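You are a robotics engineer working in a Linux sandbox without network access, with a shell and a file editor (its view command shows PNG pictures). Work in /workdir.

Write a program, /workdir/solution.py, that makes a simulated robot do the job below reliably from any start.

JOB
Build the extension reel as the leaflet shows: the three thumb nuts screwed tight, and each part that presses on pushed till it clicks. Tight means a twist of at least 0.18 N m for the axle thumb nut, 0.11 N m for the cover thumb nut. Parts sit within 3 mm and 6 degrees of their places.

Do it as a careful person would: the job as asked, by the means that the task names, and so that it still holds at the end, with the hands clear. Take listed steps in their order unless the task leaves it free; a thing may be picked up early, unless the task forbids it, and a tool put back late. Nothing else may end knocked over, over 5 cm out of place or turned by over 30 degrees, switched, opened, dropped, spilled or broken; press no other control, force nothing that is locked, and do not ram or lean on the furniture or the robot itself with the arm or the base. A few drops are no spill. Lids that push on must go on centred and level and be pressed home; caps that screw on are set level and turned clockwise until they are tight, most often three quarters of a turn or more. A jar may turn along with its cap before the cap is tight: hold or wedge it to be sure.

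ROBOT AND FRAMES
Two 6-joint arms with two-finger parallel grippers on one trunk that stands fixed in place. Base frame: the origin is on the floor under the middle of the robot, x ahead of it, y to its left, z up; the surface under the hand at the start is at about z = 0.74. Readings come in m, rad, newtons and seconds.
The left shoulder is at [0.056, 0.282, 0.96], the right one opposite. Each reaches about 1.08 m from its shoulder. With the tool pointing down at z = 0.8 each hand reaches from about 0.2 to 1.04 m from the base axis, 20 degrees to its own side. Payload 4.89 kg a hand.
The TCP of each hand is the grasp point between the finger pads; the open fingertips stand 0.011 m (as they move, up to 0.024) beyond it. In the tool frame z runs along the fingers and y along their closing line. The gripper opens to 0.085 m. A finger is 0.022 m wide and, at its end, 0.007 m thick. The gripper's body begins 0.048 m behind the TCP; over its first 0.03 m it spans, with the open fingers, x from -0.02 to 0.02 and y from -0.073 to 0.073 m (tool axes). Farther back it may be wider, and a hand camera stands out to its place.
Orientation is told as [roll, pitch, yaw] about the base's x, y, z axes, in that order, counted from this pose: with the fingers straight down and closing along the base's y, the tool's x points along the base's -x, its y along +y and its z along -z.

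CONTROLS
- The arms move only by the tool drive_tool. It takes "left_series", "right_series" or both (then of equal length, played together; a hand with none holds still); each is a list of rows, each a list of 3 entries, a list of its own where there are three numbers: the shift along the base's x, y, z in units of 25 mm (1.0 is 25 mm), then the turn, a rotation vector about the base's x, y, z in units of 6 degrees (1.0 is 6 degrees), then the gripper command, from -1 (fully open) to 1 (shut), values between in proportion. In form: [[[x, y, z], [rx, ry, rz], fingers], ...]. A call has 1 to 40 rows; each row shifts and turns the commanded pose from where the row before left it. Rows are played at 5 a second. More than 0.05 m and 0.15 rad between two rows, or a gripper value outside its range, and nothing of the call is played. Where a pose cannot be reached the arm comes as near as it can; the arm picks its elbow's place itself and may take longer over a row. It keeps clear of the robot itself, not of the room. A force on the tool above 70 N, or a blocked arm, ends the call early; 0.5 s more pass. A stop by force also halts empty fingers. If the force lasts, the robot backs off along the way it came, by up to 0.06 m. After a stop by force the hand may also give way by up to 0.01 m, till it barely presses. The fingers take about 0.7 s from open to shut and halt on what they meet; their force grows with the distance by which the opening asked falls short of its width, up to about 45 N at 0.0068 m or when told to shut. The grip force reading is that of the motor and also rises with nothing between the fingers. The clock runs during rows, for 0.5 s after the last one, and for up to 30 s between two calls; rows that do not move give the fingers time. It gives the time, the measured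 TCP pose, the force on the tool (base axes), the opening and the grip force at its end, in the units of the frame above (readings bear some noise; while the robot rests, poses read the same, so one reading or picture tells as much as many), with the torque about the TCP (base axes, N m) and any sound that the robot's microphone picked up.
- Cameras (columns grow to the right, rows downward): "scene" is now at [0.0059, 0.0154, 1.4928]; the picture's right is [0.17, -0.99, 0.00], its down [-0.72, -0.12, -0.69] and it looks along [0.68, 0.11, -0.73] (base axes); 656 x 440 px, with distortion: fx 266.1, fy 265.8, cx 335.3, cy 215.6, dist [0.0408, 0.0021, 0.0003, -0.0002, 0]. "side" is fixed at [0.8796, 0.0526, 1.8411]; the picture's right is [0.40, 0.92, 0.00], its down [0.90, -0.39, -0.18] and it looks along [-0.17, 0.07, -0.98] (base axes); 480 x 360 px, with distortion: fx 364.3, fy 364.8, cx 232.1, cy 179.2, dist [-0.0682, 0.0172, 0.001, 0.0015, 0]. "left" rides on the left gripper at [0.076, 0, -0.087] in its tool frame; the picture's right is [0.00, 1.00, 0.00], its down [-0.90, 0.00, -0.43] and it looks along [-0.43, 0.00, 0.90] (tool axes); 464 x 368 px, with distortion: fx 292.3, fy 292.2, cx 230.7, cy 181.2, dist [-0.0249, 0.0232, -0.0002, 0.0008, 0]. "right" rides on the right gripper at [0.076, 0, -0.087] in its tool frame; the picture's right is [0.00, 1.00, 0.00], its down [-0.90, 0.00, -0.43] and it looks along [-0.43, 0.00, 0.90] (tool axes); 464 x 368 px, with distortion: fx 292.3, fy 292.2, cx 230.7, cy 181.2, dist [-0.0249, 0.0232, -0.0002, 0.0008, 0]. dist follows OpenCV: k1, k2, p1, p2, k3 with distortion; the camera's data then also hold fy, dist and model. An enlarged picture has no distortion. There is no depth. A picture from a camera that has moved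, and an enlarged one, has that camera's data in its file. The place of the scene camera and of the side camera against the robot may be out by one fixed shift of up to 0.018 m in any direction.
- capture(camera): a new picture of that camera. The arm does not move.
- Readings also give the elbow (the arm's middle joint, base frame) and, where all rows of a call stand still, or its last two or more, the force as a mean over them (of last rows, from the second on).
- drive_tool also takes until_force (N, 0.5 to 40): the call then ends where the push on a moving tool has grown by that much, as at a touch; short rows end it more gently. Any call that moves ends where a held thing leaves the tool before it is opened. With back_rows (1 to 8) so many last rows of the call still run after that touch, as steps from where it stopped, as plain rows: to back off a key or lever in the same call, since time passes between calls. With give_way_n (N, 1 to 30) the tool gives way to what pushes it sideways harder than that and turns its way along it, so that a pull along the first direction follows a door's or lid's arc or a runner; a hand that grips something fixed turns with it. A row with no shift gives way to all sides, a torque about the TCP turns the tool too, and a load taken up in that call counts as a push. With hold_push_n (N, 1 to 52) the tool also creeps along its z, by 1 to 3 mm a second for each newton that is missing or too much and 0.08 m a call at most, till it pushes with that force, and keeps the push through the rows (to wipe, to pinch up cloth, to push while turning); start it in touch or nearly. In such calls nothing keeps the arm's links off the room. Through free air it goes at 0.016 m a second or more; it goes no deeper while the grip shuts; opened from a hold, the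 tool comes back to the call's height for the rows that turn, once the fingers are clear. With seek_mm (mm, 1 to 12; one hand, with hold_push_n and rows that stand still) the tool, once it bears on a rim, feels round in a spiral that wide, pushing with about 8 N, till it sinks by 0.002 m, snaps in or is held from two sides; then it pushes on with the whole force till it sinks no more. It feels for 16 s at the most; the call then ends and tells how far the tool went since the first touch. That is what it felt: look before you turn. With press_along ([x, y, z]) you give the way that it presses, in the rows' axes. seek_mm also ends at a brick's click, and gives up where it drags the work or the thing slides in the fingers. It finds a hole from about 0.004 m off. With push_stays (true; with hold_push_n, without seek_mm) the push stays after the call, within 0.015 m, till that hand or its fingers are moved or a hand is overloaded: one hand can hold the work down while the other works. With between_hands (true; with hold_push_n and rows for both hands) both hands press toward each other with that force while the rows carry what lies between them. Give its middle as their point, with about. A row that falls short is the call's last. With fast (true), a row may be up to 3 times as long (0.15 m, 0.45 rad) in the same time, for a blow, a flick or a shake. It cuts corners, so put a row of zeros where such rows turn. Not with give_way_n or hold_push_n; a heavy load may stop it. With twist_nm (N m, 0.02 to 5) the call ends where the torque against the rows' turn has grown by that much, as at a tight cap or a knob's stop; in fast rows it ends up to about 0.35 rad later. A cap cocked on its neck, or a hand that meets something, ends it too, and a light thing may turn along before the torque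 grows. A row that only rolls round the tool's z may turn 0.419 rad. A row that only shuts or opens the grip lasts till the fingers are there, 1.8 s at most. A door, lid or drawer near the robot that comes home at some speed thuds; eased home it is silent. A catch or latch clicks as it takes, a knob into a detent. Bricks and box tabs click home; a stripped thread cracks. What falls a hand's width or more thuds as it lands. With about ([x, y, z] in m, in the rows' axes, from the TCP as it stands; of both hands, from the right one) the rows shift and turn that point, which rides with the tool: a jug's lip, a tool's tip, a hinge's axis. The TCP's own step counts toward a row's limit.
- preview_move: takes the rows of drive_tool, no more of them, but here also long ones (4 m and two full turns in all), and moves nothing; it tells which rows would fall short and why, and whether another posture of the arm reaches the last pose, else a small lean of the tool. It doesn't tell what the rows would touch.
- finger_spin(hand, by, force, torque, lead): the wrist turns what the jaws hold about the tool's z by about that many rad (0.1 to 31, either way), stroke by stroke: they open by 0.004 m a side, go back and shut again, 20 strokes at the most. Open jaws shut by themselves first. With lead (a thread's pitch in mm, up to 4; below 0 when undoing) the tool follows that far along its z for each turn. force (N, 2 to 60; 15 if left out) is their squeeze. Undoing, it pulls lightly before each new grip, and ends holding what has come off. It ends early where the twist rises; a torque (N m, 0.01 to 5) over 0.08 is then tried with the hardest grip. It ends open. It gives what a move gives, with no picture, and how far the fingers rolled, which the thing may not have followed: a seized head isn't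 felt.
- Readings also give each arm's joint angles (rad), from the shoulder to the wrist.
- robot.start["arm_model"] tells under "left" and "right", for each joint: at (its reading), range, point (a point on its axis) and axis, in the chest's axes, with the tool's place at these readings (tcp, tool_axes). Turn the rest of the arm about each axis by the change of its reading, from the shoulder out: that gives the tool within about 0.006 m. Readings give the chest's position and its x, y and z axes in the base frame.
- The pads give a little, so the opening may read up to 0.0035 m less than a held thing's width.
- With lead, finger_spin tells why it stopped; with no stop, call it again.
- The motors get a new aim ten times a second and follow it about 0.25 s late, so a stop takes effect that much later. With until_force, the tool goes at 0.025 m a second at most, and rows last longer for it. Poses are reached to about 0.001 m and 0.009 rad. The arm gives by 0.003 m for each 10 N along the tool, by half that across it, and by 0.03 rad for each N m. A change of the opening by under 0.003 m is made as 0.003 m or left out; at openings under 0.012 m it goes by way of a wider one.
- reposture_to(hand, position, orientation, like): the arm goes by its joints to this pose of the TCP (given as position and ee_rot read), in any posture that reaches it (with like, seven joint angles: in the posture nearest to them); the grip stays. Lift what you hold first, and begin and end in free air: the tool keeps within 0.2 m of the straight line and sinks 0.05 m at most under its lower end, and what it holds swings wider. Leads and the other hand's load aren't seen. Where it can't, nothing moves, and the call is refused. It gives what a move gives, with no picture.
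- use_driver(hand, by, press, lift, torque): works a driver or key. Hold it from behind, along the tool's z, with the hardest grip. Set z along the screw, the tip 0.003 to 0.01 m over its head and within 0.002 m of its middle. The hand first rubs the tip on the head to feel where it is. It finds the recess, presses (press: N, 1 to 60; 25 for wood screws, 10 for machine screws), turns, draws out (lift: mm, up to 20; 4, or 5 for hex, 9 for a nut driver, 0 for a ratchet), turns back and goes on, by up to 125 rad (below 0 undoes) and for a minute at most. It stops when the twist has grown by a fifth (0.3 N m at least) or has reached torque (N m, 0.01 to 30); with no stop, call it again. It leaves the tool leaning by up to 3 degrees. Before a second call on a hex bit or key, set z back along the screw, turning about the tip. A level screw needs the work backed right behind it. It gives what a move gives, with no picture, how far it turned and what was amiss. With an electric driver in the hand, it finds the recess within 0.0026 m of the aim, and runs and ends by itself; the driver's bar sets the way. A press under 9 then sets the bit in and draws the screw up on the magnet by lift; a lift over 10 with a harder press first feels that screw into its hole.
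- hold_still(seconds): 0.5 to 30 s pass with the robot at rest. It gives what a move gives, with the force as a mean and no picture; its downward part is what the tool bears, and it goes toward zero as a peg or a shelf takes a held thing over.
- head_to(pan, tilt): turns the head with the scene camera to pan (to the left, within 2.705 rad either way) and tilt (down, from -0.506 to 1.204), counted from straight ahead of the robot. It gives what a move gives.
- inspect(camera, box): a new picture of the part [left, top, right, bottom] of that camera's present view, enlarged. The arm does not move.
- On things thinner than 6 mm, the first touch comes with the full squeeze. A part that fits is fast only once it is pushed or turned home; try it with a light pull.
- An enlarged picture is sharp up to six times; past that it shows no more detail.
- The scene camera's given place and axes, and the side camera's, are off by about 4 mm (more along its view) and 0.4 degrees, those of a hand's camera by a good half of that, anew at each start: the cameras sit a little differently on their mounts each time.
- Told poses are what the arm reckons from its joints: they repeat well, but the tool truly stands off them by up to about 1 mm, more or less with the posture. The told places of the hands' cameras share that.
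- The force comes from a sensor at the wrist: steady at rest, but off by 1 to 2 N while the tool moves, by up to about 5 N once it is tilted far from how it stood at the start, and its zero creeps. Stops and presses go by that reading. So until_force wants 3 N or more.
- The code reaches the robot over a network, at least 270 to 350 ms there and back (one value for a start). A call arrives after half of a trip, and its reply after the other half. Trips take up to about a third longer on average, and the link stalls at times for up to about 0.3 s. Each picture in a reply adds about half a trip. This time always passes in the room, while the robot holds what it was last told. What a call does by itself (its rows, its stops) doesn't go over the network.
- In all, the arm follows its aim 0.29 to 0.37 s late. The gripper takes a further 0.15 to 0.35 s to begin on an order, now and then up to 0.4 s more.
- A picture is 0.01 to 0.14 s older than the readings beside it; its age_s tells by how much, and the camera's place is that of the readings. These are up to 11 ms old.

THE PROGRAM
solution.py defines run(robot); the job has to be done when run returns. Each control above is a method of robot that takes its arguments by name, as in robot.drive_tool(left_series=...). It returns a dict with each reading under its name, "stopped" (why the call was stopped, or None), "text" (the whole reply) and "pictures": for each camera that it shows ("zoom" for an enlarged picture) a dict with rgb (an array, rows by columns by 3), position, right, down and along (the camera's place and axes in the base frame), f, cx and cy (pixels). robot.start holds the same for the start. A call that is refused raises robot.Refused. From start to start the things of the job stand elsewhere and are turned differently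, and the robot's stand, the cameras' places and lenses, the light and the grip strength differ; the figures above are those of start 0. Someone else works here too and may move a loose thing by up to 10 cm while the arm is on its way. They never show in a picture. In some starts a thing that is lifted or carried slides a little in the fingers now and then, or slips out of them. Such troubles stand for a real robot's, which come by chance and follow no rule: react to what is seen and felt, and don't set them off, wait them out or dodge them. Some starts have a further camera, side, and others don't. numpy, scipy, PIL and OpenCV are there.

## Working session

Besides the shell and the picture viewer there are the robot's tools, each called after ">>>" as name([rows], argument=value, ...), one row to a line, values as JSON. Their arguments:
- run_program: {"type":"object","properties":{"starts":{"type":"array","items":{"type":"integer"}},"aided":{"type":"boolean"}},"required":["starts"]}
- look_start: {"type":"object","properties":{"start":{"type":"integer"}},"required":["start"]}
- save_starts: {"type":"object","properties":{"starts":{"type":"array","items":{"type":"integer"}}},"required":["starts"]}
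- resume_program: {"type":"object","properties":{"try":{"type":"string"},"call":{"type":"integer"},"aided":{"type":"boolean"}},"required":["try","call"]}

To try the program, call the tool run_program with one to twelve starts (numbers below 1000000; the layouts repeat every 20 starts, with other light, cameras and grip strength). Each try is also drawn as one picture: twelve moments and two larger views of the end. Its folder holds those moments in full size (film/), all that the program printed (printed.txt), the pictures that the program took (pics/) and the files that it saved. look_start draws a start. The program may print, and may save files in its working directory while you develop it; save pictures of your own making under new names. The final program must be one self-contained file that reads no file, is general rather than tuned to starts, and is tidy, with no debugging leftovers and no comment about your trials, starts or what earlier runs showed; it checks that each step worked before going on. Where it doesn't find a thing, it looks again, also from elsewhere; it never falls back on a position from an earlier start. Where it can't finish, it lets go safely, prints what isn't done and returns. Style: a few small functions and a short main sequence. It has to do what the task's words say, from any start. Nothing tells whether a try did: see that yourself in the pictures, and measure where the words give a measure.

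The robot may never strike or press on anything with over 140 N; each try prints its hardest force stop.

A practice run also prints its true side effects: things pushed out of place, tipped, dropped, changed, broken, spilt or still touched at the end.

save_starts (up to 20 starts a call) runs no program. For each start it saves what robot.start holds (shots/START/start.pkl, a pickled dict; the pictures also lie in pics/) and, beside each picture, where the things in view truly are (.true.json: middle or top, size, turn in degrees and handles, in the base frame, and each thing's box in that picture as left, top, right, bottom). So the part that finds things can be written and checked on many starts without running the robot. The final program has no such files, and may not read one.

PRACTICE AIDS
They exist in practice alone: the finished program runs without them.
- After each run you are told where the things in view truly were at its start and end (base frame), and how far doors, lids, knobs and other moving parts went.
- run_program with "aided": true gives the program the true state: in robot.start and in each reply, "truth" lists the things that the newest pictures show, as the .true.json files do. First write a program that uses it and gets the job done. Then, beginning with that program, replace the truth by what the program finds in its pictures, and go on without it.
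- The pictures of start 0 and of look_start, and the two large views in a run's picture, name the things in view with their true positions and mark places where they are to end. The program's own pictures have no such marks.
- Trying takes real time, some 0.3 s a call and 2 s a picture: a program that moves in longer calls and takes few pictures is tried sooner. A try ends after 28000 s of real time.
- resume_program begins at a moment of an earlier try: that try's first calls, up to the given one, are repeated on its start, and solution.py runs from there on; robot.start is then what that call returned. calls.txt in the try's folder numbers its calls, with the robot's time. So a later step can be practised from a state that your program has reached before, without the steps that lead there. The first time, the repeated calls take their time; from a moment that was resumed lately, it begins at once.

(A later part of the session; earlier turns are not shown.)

```bash
cd /workdir/dev && ls -la && wc -l p*.py && cat build.py
```

```text
total 408
drwxr-xr-x 2 agent agent  4096 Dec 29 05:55 .
drwxr-xr-x 7 agent agent  4096 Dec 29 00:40 ..
-rw-r--r-- 1 agent agent  2381 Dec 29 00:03 arm0.py
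-rw-r--r-- 1 agent agent  1643 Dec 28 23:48 base0.py
-rw-r--r-- 1 agent agent   721 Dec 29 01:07 build.py
-rw-r--r-- 1 agent agent  6956 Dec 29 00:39 cal.pkl
-rw-r--r-- 1 agent agent  1482 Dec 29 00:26 collect.py
-rw-r--r-- 1 agent agent   177 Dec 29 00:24 core.py
-rw-r--r-- 1 agent agent  2842 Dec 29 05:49 devlib.py
-rw-r--r-- 1 agent agent  9605 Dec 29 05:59 dry.py
-rw-r--r-- 1 agent agent   410 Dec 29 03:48 ed.py
-rw-r--r-- 1 agent agent   411 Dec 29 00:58 exp1.py
-rw-r--r-- 1 agent agent   613 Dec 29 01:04 exp2.py
-rw-r--r-- 1 agent agent  1404 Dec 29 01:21 exp3.py
-rw-r--r-- 1 agent agent  1094 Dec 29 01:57 exp4.py
-rw-r--r-- 1 agent agent   952 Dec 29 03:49 exp5.py
-rw-r--r-- 1 agent agent 17912 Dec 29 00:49 fits0.pkl
-rw-r--r-- 1 agent agent 17912 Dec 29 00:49 fits1.pkl
-rw-r--r-- 1 agent agent   698 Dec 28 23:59 kin_test.py
-rw-r--r-- 1 agent agent  5497 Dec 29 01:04 lab.py
-rw-r--r-- 1 agent agent  1673 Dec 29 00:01 m1.py
-rw-r--r-- 1 agent agent  1213 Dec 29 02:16 m10.py
-rw-r--r-- 1 agent agent   785 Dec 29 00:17 m2.py
-rw-r--r-- 1 agent agent  2121 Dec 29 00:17 m3.pkl
-rw-r--r-- 1 agent agent  2282 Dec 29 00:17 m3.py
-rw-r--r-- 1 agent agent  2155 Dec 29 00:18 m4.pkl
-rw-r--r-- 1 agent agent  1901 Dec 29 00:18 m4.py
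-rw-r--r-- 1 agent agent  2275 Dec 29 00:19 m5.pkl
-rw-r--r-- 1 agent agent  1608 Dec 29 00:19 m5.py
-rw-r--r-- 1 agent agent  2128 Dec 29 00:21 m6.pkl
-rw-r--r-- 1 agent agent  1582 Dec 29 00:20 m6.py
-rw-r--r-- 1 agent agent   511 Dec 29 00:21 m7.py
-rw-r--r-- 1 agent agent  3985 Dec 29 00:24 m8.py
-rw-r--r-- 1 agent agent  3272 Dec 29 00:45 m9.py
-rw-r--r-- 1 agent agent  6097 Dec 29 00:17 measure.py
-rw-r--r-- 1 agent agent   744 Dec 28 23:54 mont.py
-rwxr-xr-x 1 agent agent   254 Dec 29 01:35 n.sh
-rw-r--r-- 1 agent agent  3523 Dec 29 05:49 off.py
-rw-r--r-- 1 agent agent  1257 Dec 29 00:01 ortho.py
-rw-r--r-- 1 agent agent  7000 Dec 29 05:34 p1_geom.py
-rw-r--r-- 1 agent agent  2325 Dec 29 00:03 p2_kin.py
-rw-r--r-- 1 agent agent  9645 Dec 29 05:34 p3_vision.py
-rw-r--r-- 1 agent agent  9793 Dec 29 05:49 p4_parts.py
-rw-r--r-- 1 agent agent  6407 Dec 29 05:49 p5_world.py
-rw-r--r-- 1 agent agent 10562 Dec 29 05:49 p6_arm.py
-rw-r--r-- 1 agent agent  6376 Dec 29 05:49 p7_plan.py
-rw-r--r-- 1 agent agent 16026 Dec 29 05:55 p8_bench.py
-rw-r--r-- 1 agent agent 22311 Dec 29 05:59 p9_work.py
-rw-r--r-- 1 agent agent  5356 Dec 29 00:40 places.pkl
-rw-r--r-- 1 agent agent   486 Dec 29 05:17 pp.py
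-rwxr-xr-x 1 agent agent   406 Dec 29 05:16 q.sh
-rw-r--r-- 1 agent agent   463 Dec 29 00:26 rec.py
-rw-r--r-- 1 agent agent   668 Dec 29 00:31 show.py
-rw-r--r-- 1 agent agent   508 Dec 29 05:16 sn.py
-rw-r--r-- 1 agent agent   437 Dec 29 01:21 snaps.py
-rw-r--r-- 1 agent agent   883 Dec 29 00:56 t.py
-rw-r--r-- 1 agent agent  1438 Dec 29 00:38 t1.py
-rw-r--r-- 1 agent agent  1142 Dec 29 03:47 t10.py
-rw-r--r-- 1 agent agent  1143 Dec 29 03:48 t11.py
-rw-r--r-- 1 agent agent   849 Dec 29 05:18 t12.py
-rw-r--r-- 1 agent agent  1207 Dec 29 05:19 t13.py
-rw-r--r-- 1 agent agent   387 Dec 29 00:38 t2.py
-rw-r--r-- 1 agent agent  2566 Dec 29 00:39 t3.py
-rw-r--r-- 1 agent agent  1432 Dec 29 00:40 t4.py
-rw-r--r-- 1 agent agent  1366 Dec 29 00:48 t5.py
-rw-r--r-- 1 agent agent   702 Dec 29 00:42 t6.py
-rw-r--r-- 1 agent agent  1315 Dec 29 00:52 t7.py
-rw-r--r-- 1 agent agent  2578 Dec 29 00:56 t8.py
-rw-r--r-- 1 agent agent  1931 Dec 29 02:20 t9.py
-rw-r--r-- 1 agent agent  1785 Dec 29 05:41 tc.py
-rw-r--r-- 1 agent agent  2841 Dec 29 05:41 ts.py
  187 p1_geom.py
   41 p2_kin.py
  168 p3_vision.py
  170 p4_parts.py
  115 p5_world.py
  192 p6_arm.py
  121 p7_plan.py
  270 p8_bench.py
  473 p9_work.py
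   10 pp.py
 1747 total
import sys,glob,re,base64
# build.py final | build.py MAIN [state.pkl]
src=''.join(open(f).read() for f in sorted(glob.glob('/workdir/dev/p[1-9]_*.py')))
if sys.argv[1]=='final': src=''.join(l for l in src.splitlines(True) if '# DEV' not in l)
else:
    src+=open('/workdir/dev/devlib.py').read()
    src+='\nSTATE=%r\n'%(base64.b64encode(open(sys.argv[2],'rb').read()) if len(sys.argv)>2 else None)
    src+='STATE_N=%s\n'%(re.findall(r'state_(\d+)',sys.argv[2])[0] if len(sys.argv)>2 else 0)
    if sys.argv[1]!='dev': src+=''.join(open('/workdir/dev/'+m+'.py').read() for m in sys.argv[1].split('+'))
open('/workdir/solution.py','w').write(src); compile(src,'solution.py','exec'); print(len(src.splitlines()),'lines')
```

```bash
cd /workdir/dev && cat -n p9_work.py
```

```text
     1	
     2	
     3	# ---------------------------------------------------------------- carrying
     4	
     5	LAST = [0] # DEV
     6	
     7	
     8	def meeting(bench, giver):
     9	    """The handle's pose while it passes from hand to hand, over the table."""
    10	    return pose([min(bench.places["board"][0, 3] - 0.12, 0.64), -0.08 * MIRROR[giver.side][1, 1], 0.96], turn(Y * 0.7))
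    11	
    12	
    13	def free_spots(bench, name, near):
    14	    """A few places on the board with room for the part, near a point and in easy reach of an arm that can fit it."""
    15	    board, terrain, seats = bench.places["board"], bench.terrain(name), turned_alike(name, bench.seat(name))
    16	    arms = [arm for arm in bench.arms if any(np.isfinite(target_costs(arm, terrain, name, seats, grips, width, True)).any()
    17	                                             for width, grips, _ in grips_on(name))]
    18	    points = moved(board, np.mgrid[-0.115:0.116:0.023, -0.36:0.361:0.02, :1].reshape(3, -1).T)
    19	    crowded = [terrain.height(points, round((shape_of(name).radius + room) / CELL)) > board[2, 3] + 3 * MM for room in (0.01, 0.03, 0.05)]
    20	    hands = np.array([pose(point + 0.08 * Z, DOWN) for point in points])
    21	    reached = np.any([posture(arm.side, hands)[0][:, 2] > 0.65 for arm in arms or bench.arms], axis=0)
    22	    costs = np.tensordot([9, 0.6, 0.2], crowded, 1) + 2 * ~reached + np.linalg.norm(points - near, axis=1)
    23	    spots = []
    24	    for _ in range(3):
    25	        spots.append(points[costs.argmin()])
    26	        costs += 1.0 * (np.linalg.norm(points - spots[-1], axis=1) < 0.08)
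    27	    return spots
    28	
    29	
    30	def resting_on(name, spot, rotation):
    31	    """The pose in which a part, so turned, rests with its middle over the spot."""
    32	    shape = shape_of(name)
    33	    return pose(spot - rotation @ shape.middle * [1, 1, 0] - Z * (shape.points @ rotation[2]).min(), rotation)
    34	
    35	
    36	def standing_on(name, spots):
    37	    return np.array([resting_on(name, spot, turn(Z * yaw)) for spot in spots for yaw in np.radians(np.arange(0, 360, 22.5))])
    38	
    39	
    40	def giving_move(arm, terrain, p, target):
    41	    """The grip on the lying handle from which the other hand can take it upright."""
    42	    side, moves = MIRROR[arm.side][1, 1], []
    43	    for width, grips, costs in end_grips_on(HANDLE):
    44	        for flip in turned_alike(HANDLE, pose()):
    45	            turned = flip @ grips
    46	            suits = (turned[:, 1, 3] * side > 0) & (turned[:, 1, 0] * side > 0.5) & (turned[:, 0, 2] > 0.9) & (turned[:, 1, 2] * side < 0.01)
    47	            for start in turned_alike(HANDLE, p):
    48	                totals = hand_costs(arm, terrain, start @ turned[suits], width) + costs[suits] + 2 * turned[suits, 1, 2] * side
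    49	                moves += [Move(total, arm, width, grip, start, target) for total, grip in zip(totals, turned[suits]) if np.isfinite(total)]
    50	    return min(moves, key=lambda move: move.cost, default=None)
    51	
    52	
    53	def plan(bench, name, arms):
    54	    """The next move toward a part's seat: onto it, else upright onto the board, else laid down anew."""
    55	    p, terrain, ways = bench.places[name], bench.terrain(name), grips_on(name)
    56	    seats = turned_alike(name, bench.seat(name))
    57	    stuck = np.linalg.norm(difference(p, seats[0])[:2]) < 0.015
    58	    if tilt_of(p) < 40 and not stuck and (move := best_move(arms, terrain, name, p, seats, True, ways)):
    59	        return move, "seat"
    60	    if name == HANDLE and (moves := [move for arm in arms if (move := giving_move(arm, terrain, p, meeting(bench, arm)))]):
    61	        return min(moves, key=lambda move: move.cost), "hand over"
    62	    spots = free_spots(bench, name, p[:3, 3])
    63	    if move := best_move(arms, terrain, name, p, standing_on(name, spots), False, ways):
    64	        return move, "stand"
    65	    lying = [turned_alike(name, resting_on(name, spots[0], turn(Z * yaw) @ FACES["broad"])) for yaw in np.radians([120, 150, 180, 210, 240])]
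    66	    if move := best_move(arms, terrain, name, p, np.vstack(lying), False, ways + end_grips_on(name)):
    67	        return move, "lay"
    68	    raise Trouble(f"the {name} cannot be gripped where it lies")
    69	
    70	
    71	def close_on(bench, arm, name, p, width):
    72	    """Shuts the fingers on a part at pose p."""
    73	    arm.fingers(width - 8 * MM)
    74	    note('grip', name, width * 1e3, arm.width * 1e3, arm.read('finger_force'), arm.read('contact_force')) # DEV
    75	    if abs(arm.width - width) > 4 * MM:
    76	        arm.fingers(width + SLACK)
    77	        raise Trouble(f"the fingers missed the {name}")
    78	    arm.load, arm.held = name, inverse(arm.hand) @ p
    79	    bench.forget(name)
    80	
    81	
    82	def holds(arm):
    83	    return arm.load is not None and arm.width > arm.opening + 3 * MM
    84	
    85	
    86	def way_out(hand):
    87	    """The steepest direction in which the pads slide along a part."""
    88	    return unit(Z - hand[:3, 1] * hand[2, 1])
    89	
    90	
    91	def take(bench, name, move):
    92	    """Grips a part and lifts it."""
    93	    arm, shape, hand = move.arm, shape_of(name), move.start @ move.grip
    94	    out = way_out(hand)
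    95	    arm.opening = move.width + SLACK
    96	    arm.travel(bench.terrain(), shifted(hand, 0.055 * out))
    97	    views = [arm.look(moved(move.start, shape.middle), shape.radius + 0.01)]
    98	    bench.screen(views, name, move.start)
    99	    p = refine(shape, move.start, views, freedom((1, 1, 0.05), 0.01))
   100	    note('pregrasp', difference(p, move.start)[:3] * 1e3, support(shape, p, views)) # DEV
   101	    if support(shape, p, views)[0] < 0.35:
   102	        raise Trouble(f"the {name} is not where it was")
   103	    arm.shift(hand[:3, 3] + 0.035 * out - arm.hand[:3, 3])
   104	    if arm.feel(hand[:3, 3] - arm.hand[:3, 3], 5, 5 * MM) and np.linalg.norm(hand[:3, 3] - arm.hand[:3, 3]) > 2.5 * MM:
   105	        raise Trouble(f"the fingers met something on their way to the {name}")
   106	    close_on(bench, arm, name, move.start, move.width)
   107	    if arm.shift(0.05 * out):
   108	        raise Trouble(f"the {name} did not come up with the hand")
   109	
   110	
   111	def check_hold(arm):
   112	    """Looks at the part in the fingers and notes how it sits there now."""
   113	    name, shape, before = arm.load, shape_of(arm.load), arm.hand @ arm.held
   114	    if not holds(arm):
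   115	        raise Trouble(f"the {name} slipped out of the fingers")
   116	    views = [arm.look(moved(before, shape.middle), shape.radius + 0.008)]
   117	    before = arm.hand @ arm.held
   118	    sight = turn_onto(Z, unit(moved(before, shape.middle) - views[0].camera[:3, 3]))
   119	    p = refine(shape, before, views, freedom((1, 1, 0.1), 1, sight))
   120	    if support(shape, p, views)[0] < 0.55 or np.linalg.norm(difference(p, before)[:3] @ arm.hand[:3, [0, 2]]) > 1 * MM:
   121	        swings = [turn(arm.hand[:3, 1] * angle) @ before[:3, :3] for angle in np.radians(np.arange(-30, 31, 5))]
   122	        loose = freedom(1, (1, 6, 2), arm.hand[:3, :3]) + freedom((0, 0, 4), 0)
   123	        tries = [before, guess(shape, swings, moved(before, shape.middle), views, 6 * MM, 6 * MM)]
   124	        tries = [refine(shape, q, views, loose, (2, 1.2, 0.7, 0.7, 0.4, 0.25)) for q in tries]
   125	        p = max([p, *tries], key=lambda q: support(shape, q, views)[1] - np.abs(difference(q, before)) @ np.repeat([2 / MM, 50], 3))
   126	        note('SLID', [support(shape, q, views) for q in tries]) # DEV
   127	    d = difference(inverse(arm.hand) @ p, arm.held) # DEV
   128	    note('hold', d[:3] * 1e3, np.degrees(d[3:]), support(shape, p, views), arm.width * 1e3) # DEV
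   129	    snap(views[0], [(shape, p)], 'hold', before) # DEV
   130	    if support(shape, p, views)[0] < 0.35:
   131	        raise Trouble(f"the {name} does not sit in the fingers as it should")
   132	    arm.held = inverse(arm.hand) @ p
   133	
   134	
   135	def bring_over(bench, arm, target):
   136	    """Brings the part in the fingers to a pose in the air."""
   137	    for _ in range(2):
   138	        arm.travel(bench.terrain(), target @ inverse(arm.held))
   139	        check_hold(arm)
   140	        if np.linalg.norm(difference(arm.hand @ arm.held, target)[:3]) < 2 * MM:
   141	            return
   142	
   143	
   144	def release(bench, arm):
   145	    """Opens the fingers a little and draws them off the part."""
   146	    bench.places[arm.load], arm.load = arm.hand @ arm.held, None
   147	    arm.fingers(arm.width + SLACK)
   148	    arm.shift(0.05 * way_out(arm.hand), 0.01)
   149	
   150	
   151	def set_down(bench, arm, target):
   152	    bring_over(bench, arm, shifted(target, 0.035 * Z))
   153	    arm.move(shifted(target, 0.015 * Z) @ inverse(arm.held))
   154	    arm.feel(-0.021 * Z, 3, 2 * MM)
   155	    note('set down', difference(arm.hand @ arm.held, target)[:3] * 1e3) # DEV
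   156	    if (arm.hand @ arm.held)[2, 3] > target[2, 3] + 6 * MM:
   157	        raise Trouble(f"something is in the way of the {arm.load}")
   158	    release(bench, arm)
   159	
   160	
   161	def press(bench, arm, name):
   162	    """Pushes ever harder till it clicks, or the hand sinks too far."""
   163	    level = arm.hand[2, 3]
   164	    for force in (10, 16, 22, 28, 34, 40, 46, 52):
   165	        if not arm.clicked and arm.hand[2, 3] > level - PARTS[name].entry * MM:
   166	            arm.push(force)
   167	            note('  press', force, (arm.hand[2, 3] - level) * 1e3, arm.read('contact_force'), arm.clicked) # DEV
   168	    if arm.clicked:
   169	        bench.fast.add(name)
   170	
   171	
   172	def insert(bench, arm, seat):
   173	    """Brings the part in the fingers into its place."""
   174	    name, part = arm.load, PARTS[arm.load]
   175	    seat = min(turned_alike(name, bench.seat(name)), key=lambda p: np.linalg.norm(difference(p, seat)[3:]))
   176	
   177	    def height():
   178	        if arm.reading is not LAST[0]: LAST[0] = arm.reading; note('  at', difference(arm.hand @ arm.held, seat)[:3] * 1e3, arm.read('contact_force')) # DEV
   179	        return ((arm.hand @ arm.held)[2, 3] - seat[2, 3]) / MM
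   180	
   181	    bring_over(bench, arm, shifted(seat, (part.entry + 25) * MM * Z))
   182	    ready = shifted(seat, (part.entry + 5) * MM * Z) @ inverse(arm.held)
   183	    arm.move(ready)
   184	    arm.settle(ready)
   185	    arm.clicked = False
   186	    arm.feel(-(part.entry + 8) * MM * Z, 4, 2 * MM)
   187	    if height() > part.entry - 2.5:
   188	        arm.push(12, 3, seek_mm=3)
   189	    if height() > part.entry - 2 or not holds(arm):
   190	        raise Trouble(f"the {name} does not go into its place")
   191	    if height() < -2.2 and not arm.clicked:
   192	        raise Trouble(f"the place for the {name} is not where it was")
   193	    if part.finish == "press":
   194	        press(bench, arm, name)
   195	        height()
   196	    elif part.finish == "lay" and height() > 1.5:
   197	        arm.push(20)
   198	        height()
   199	    reached = shifted(seat, max(height(), 0) * MM * Z)
   200	    release(bench, arm)
   201	    bench.places[name] = reached
   202	    bench.fitted.append(name)
   203	
   204	
   205	def hand_over(bench, giver, meeting_pose):
   206	    """Passes the handle to the other hand, which gets it by its sides and seats it, or else stands it up."""
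   207	    taker = bench.arms[giver is bench.arms[0]]
   208	    side = MIRROR[taker.side][1, 1]
   209	    (across, grips, costs), = grips_on(HANDLE)
   210	    grips, costs = np.vstack([flip @ grips for flip in turned_alike(HANDLE, pose())]), np.tile(costs, 2)
   211	    suits = (grips[:, 1, 3] * side > 8 * MM) & (grips[:, 1, 0] * side > 0.5) & (grips[:, 1, 2] * side < -0.3)
   212	    suits &= np.isfinite(posture(taker.side, meeting_pose @ grips @ pose(-0.16 * Z))[0][:, 0])
   213	    for put, targets in ((insert, turned_alike(HANDLE, bench.seat(HANDLE))),
   214	                         (set_down, standing_on(HANDLE, free_spots(bench, HANDLE, meeting_pose[:3, 3])))):
   215	        totals = target_costs(taker, bench.terrain(), HANDLE, targets, grips[suits], across, put is insert) + costs[suits, None]
   216	        if np.isfinite(totals).any():
   217	            break
   218	    grip, target = np.unravel_index(totals.argmin(), totals.shape)
   219	    bring_over(bench, giver, meeting_pose)
   220	    p, shape = giver.hand @ giver.held, shape_of(HANDLE)
   221	    hand = p @ grips[suits][grip]
   222	    note('handover', totals.min(), grips[suits][grip][:3, 2:].T, inverse(giver.held)[:3, 2:].T) # DEV
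   223	    taker.opening = across + 3 * SLACK
   224	    taker.travel(bench.terrain(), hand @ pose(-0.15 * Z))
   225	    taker.move(hand @ pose(-0.06 * Z))
   226	    views = [taker.look(moved(p, shape.middle), 0.07)]
   227	    q = refine(shape, refine(shape, p, views, freedom(2, 1), (2,), 5 * MM), views, freedom(1.5, 1))
   228	    note('taker sees', difference(q, p)[:3] * 1e3, np.degrees(difference(q, p)[3:]), support(shape, q, views)) # DEV
   229	    snap(views[0], [(shape, q)], 'taker') # DEV
   230	    p = q
   231	    if taker.feel((p @ grips[suits][grip])[:3, 3] - taker.hand[:3, 3], 6, 5 * MM):
   232	        raise Trouble("the hands met")
   233	    close_on(bench, taker, HANDLE, p, across)
   234	    giver.load = None
   235	    giver.fingers(giver.width + 2 * SLACK)
   236	    giver.shift(-0.1 * giver.hand[:3, 2])
   237	    bench.use(taker)
   238	    put(bench, taker, targets[target])
   239	
   240	
   241	def bring(bench, name):
   242	    """Takes a part one move nearer to its seat."""
   243	    move, kind = plan(bench, name, bench.arms)
   244	    if kind in ("seat", "hand over"):
   245	        bench.measure_seat(move.arm if kind == "seat" else bench.arms[move.arm is bench.arms[0]], name)
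   246	    bench.measure(move.arm, name)
   247	    move, now = plan(bench, name, [move.arm])
   248	    note('PLAN', name, move.arm.side, kind, now, move.cost, 'lean', 180 - tilt_of(move.grip), 'pick', 180 - tilt_of(move.start @ move.grip), 'tips', moved(move.grip, [0, 0, fingertip(move.width)]) * 1e3) # DEV
   249	    if now == kind:
   250	        take(bench, name, move)
   251	        {"seat": insert, "hand over": hand_over}.get(kind, set_down)(bench, move.arm, move.target)
   252	
   253	
   254	def let_go(bench, arm):
   255	    """Gets a hand clear; what it holds is put down on the board as it hangs."""
   256	    name, p = arm.load, arm.hand @ arm.held
   257	    if holds(arm):
   258	        bench.use(arm)
   259	        target = resting_on(name, free_spots(bench, name, p[:3, 3])[0], p[:3, :3])
   260	        if arm.room(bench.terrain(), arm.hand) < 0.02:
   261	            arm.shift(0.04 * Z)
   262	        with contextlib.suppress(Trouble):
   263	            arm.travel(bench.terrain(), shifted(target, 0.05 * Z) @ inverse(arm.held))
   264	        arm.feel((target[2, 3] - 0.015 - (arm.hand @ arm.held)[2, 3]) * Z, 4)
   265	        return release(bench, arm)
   266	    if name:
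   267	        bench.hints[name], arm.load = moved(p, shape_of(name).middle), None
   268	    if arm is bench.active and arm.room(bench.terrain(), arm.hand) < 0.02:
   269	        arm.fingers(arm.width + SLACK / 2)
   270	        arm.shift(0.05 * way_out(arm.hand))
   271	    elif arm is not bench.active and np.linalg.norm(difference(arm.hand, arm.home)[:3]) > 0.02:
   272	        arm.shift(-0.08 * arm.hand[:3, 2])
   273	        arm.travel(bench.terrain(), arm.home)
   274	
   275	
   276	# ---------------------------------------------------------------- making fast
   277	
   278	def sits(bench, name, height):
   279	    """Whether a part was seen in its place, at most so high (mm) above its seat."""
   280	    seat = bench.seat(name)
   281	    bench.places[name] = min(turned_alike(name, bench.places[name]), key=lambda p: np.linalg.norm(difference(p, seat)[3:]))
   282	    off = difference(bench.places[name], seat)
   283	    if name in bench.fitted: note('standing', name, off[:3] * 1e3, np.degrees(off[3:])) # DEV
   284	    turned = np.linalg.norm(off[3:5 if PARTS[name].alike == ROUND else 6])
   285	    return np.linalg.norm(off[:2]) < 3 * MM and -2.5 < off[2] / MM < height and turned < np.radians(6)
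   286	
   287	
   288	def hover(bench, name, height, width, turns, roll=0.0, leans=(0,)):
   289	    """Brings a hand, pointing down, 0.04 m over the pose in which its fingertips are at a height on a part's axis.
   290	
   291	    Of so many turns about that axis it takes one that is free and has the wrist near a roll."""
   292	    p, others, options = levelled(bench.places[name]), bench.terrain(name), []
   293	    for arm, lean, k in itertools.product(bench.arms, leans, range(turns)):
   294	        rotation = turn(-Y * lean) @ p[:3, :3] @ turn(Z * 2 * np.pi * k / turns) @ DOWN
   295	        corners = np.vstack(gripper_boxes(width)[:2]) @ rotation.T
   296	        stance = pose(moved(p, height * Z) - corners[corners[:, 2] < corners[:, 2].min() + MM].mean(0), rotation)
   297	        angles, room = posture(arm.side, shifted(stance, 0.04 * Z))[0][0], others.clearance(arm.side, stance, width)[0]
   298	        cost = 0.2 * abs(angles[5] - roll) + 3 * max(0.6 - angles[2], 0) + 100 * max(3 * MM - room, 0) + 8 * lean
   299	        if np.isfinite(cost):
   300	            options.append((cost + (arm is not bench.active), arm, shifted(stance, 0.04 * Z)))
   301	    if not options:
   302	        raise Trouble(f"the {name} is out of reach")
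   303	    _, arm, goal = min(options, key=lambda option: option[0])
   304	    bench.use(arm)
   305	    arm.opening = width and width + SLACK
   306	    arm.travel(bench.terrain(), goal)
   307	    arm.settle(goal)
   308	    return arm
   309	
   310	
   311	def come_down(arm, name):
   312	    """Lowers a hovering hand around a part."""
   313	    level = arm.hand[2, 3] - 0.04
   314	    if arm.feel(-0.04 * Z, 5, 5 * MM) and arm.hand[2, 3] > level + 2.5 * MM:
   315	        raise Trouble(f"the fingers met something on their way to the {name}")
   316	
   317	
   318	def press_home(bench, name):
   319	    """Presses on a part with the fingertips, which pass on both sides of the cutout's pin; tells whether they bore on it."""
   320	    top, gap = (22 * MM, 2 * MM) if name == "thermal cutout" else (shape_of(name).points[:, 2].max(), 0)
   321	    arm = hover(bench, name, top, gap, 2 if gap else 4, leans=(0, 0.2, 0.4))
   322	    arm.clicked = False
   323	    arm.shift(-0.03 * Z)
   324	    touched = arm.feel(-0.015 * Z, 4, 2 * MM)
   325	    if touched:
   326	        press(bench, arm, name)
   327	    arm.shift(0.05 * Z)
   328	    return touched
   329	
   330	
   331	def screw_tight(bench, name):
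   332	    """Runs a nut down its thread, then tightens it while pressing the reel onto the board; tells whether it is tight."""
   333	    part = PARTS[name]
   334	    arm = hover(bench, name, part.zone[0] * MM, part.widths[1] * MM, ROUND, 2.0)
   335	    come_down(arm, name)
   336	    bench.fast.add(name)
   337	    for _ in range(6):
   338	        arm.reading = bench.robot.finger_spin(hand=arm.side, by=31, force=15, torque=0.07, lead=part.pitch)
   339	        note('spun', difference(arm.hand, bench.seat(name))[:3] * 1e3, arm.width * 1e3) # DEV
   340	        if "twist" in arm.reading["text"]:
   341	            break
   342	    arm.opening = arm.width
   343	    arm.play([np.r_[0, 0, 0, 0, 0, 0.4]] * int(max(0, (1.5 - posture(arm.side, arm.hand)[0][0, 5]) / 0.4)) + [REST])
   344	    zero, twist = arm.read("wrist_torque")[2], 0.0
   345	    arm.fingers(0)
   346	    note('  shut', arm.width * 1e3, arm.read('contact_force'), arm.read('wrist_torque'), zero) # DEV
   347	    arm.push(10, 3)
   348	    for _ in range(20):
   349	        arm.play([np.r_[0, 0, 0, 0, 0, -0.02]] * 2, hold_push_n=10)
   350	        twist = arm.read("wrist_torque")[2] - zero
   351	        note('  twist', np.degrees(yaw_of(arm.hand @ pose(rotation=DOWN))), twist, arm.hand[2, 3] * 1e3, arm.read('contact_force')) # DEV
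   352	        if twist > 1.7 * part.twist:
   353	            break
   354	    arm.fingers(part.widths[1] * MM + SLACK)
   355	    arm.shift(0.05 * Z)
   356	    bench.places[name] = bench.seat(name)
   357	    bench.find_reel(arm)
   358	    return twist > 1.7 * part.twist
   359	
   360	
   361	def align_drum(bench):
   362	    """Turns the drum in the shell till it stands as the leaflet shows."""
   363	    bench.find_reel(bench.active)
   364	    name = bench.rotor()
   365	    part = PARTS[name]
   366	    period = 2 * np.pi / part.alike
   367	    angle = (yaw_of(inverse(bench.places[name]) @ bench.places["shell"]) + period / 2) % period - period / 2
   368	    note('ALIGN', name, np.degrees(angle)) # DEV
   369	    if abs(angle) < np.radians(2.5):
   370	        return True
   371	    arm = hover(bench, name, (part.zone[0] + 2) * MM, part.widths[1] * MM, 4 // part.alike, angle / 2)
   372	    come_down(arm, name)
   373	    arm.fingers(part.widths[1] * MM - 2 * MM)
   374	    count = int(abs(angle) / 0.06) + 1
   375	    arm.play([np.r_[0, 0, 0, Z * angle / count]] * count + [REST] * 2)
   376	    arm.fingers(part.widths[1] * MM + SLACK)
   377	    arm.shift(0.05 * Z)
   378	    return False
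   379	
   380	
   381	def fit(bench, name):
   382	    """Does the next thing that a part needs; tells whether it is in its place and fast now."""
   383	    part = PARTS[name]
   384	    entered = 2 if part.finish == "lay" else part.entry - 2
   385	    if name not in bench.places:
   386	        bench.search(name)
   387	    if name not in bench.fitted and not sits(bench, name, entered):
   388	        bring(bench, name)
   389	        return False
   390	    bench.fitted += [name] * (name not in bench.fitted)
   391	    keep(bench, name + ' in')  # DEV
   392	    bench.measure_fitted(name)
   393	    if not sits(bench, name, entered) and name not in bench.fast:
   394	        bench.fitted.remove(name)
   395	        return False
   396	    if part.finish == "lay" or (part.finish == "press" and name in bench.fast and sits(bench, name, 1.8)):
   397	        return True
   398	    if not (screw_tight if part.finish == "screw" else press_home)(bench, name):
   399	        return False
   400	    bench.measure_fitted(name)
   401	    return sits(bench, name, 2.5)
   402	
   403	
   404	def set_up(bench):
   405	    """Finds the shell, the cameras' seats, the room and the loose parts."""
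   406	    for arm in bench.arms:
   407	        if not bench.places:
   408	            arm.move(arm.home)
   409	    bench.use(None)
   410	    bench.find_shell()
   411	    views = []
   412	    for arm in bench.arms:
   413	        bench.calibrate(arm)
   414	        views += bench.overview(arm)
   415	    bench.find_room(views)
   416	    bench.find_parts(views)
   417	    keep(bench, 'found') # DEV
   418	    return True
   419	
   420	
   421	def free_hands(bench):
   422	    for arm in sorted(bench.arms, key=holds) if bench.places else ():
   423	        let_go(bench, arm)
   424	
   425	
   426	def persist(bench, step, *arguments):
   427	    """Repeats a step till it reports success; after a mishap it lets go, and after every third it looks all over."""
   428	    mishaps, shaken = 0, False
   429	    for arm in bench.arms:
   430	        arm.shunned = []
   431	    for _ in range(20):
   432	        try:
   433	            if shaken:
   434	                free_hands(bench)
   435	                if mishaps % 3 == 0 and step is not set_up:
   436	                    bench.find_reel(bench.active)
   437	                    bench.take_stock(0.0)
   438	            shaken = False
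   439	            if step(bench, *arguments):
   440	                return
   441	        except (Trouble, ValueError, bench.robot.Refused) as trouble:
   442	            print(f"Trying again, as {trouble}.")
   443	            note('TROUBLE', trouble if isinstance(trouble, Trouble) else traceback.format_exc()[-700:]) # DEV
   444	            mishaps, shaken = mishaps + 1, True
   445	            for arm in bench.arms:
   446	                arm.shunned += [arm.goal] * (arm is bench.active and (arm.load is None or holds(arm)))
   447	            if mishaps == 9:
   448	                break
   449	    raise Hopeless("all attempts at this step came to nothing")
   450	
   451	
   452	def run(robot):
   453	    robot = Rec(robot) # DEV
   454	    bench = Bench(robot)
   455	    steps = {"finding the parts": (set_up,)}
   456	    for name in PARTS:
   457	        if name in ("drum cover", "thermal cutout"):
   458	            steps[f"turning the drum straight for the {name}"] = (align_drum,)
   459	        steps[f"fitting the {name}"] = (fit, name)
   460	    steps["turning the drum straight"] = (align_drum,)
   461	    if STATE: restore(bench, STATE, steps) # DEV
   462	    try:
   463	        for label, step in list(steps.items()):
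   464	            persist(bench, *step)
   465	            del steps[label]
   466	            keep(bench, label, steps) # DEV
   467	    except Hopeless as reason:
   468	        note('FAILED', reason) # DEV
   469	        print(f"Stopped, as {reason}. Not done: {', '.join(steps)}.")
   470	    with contextlib.suppress(Trouble):
   471	        free_hands(bench)
   472	        bench.use(None)
   473	    note('END', len(steps), 'real', time.time() - T0) # DEV
```

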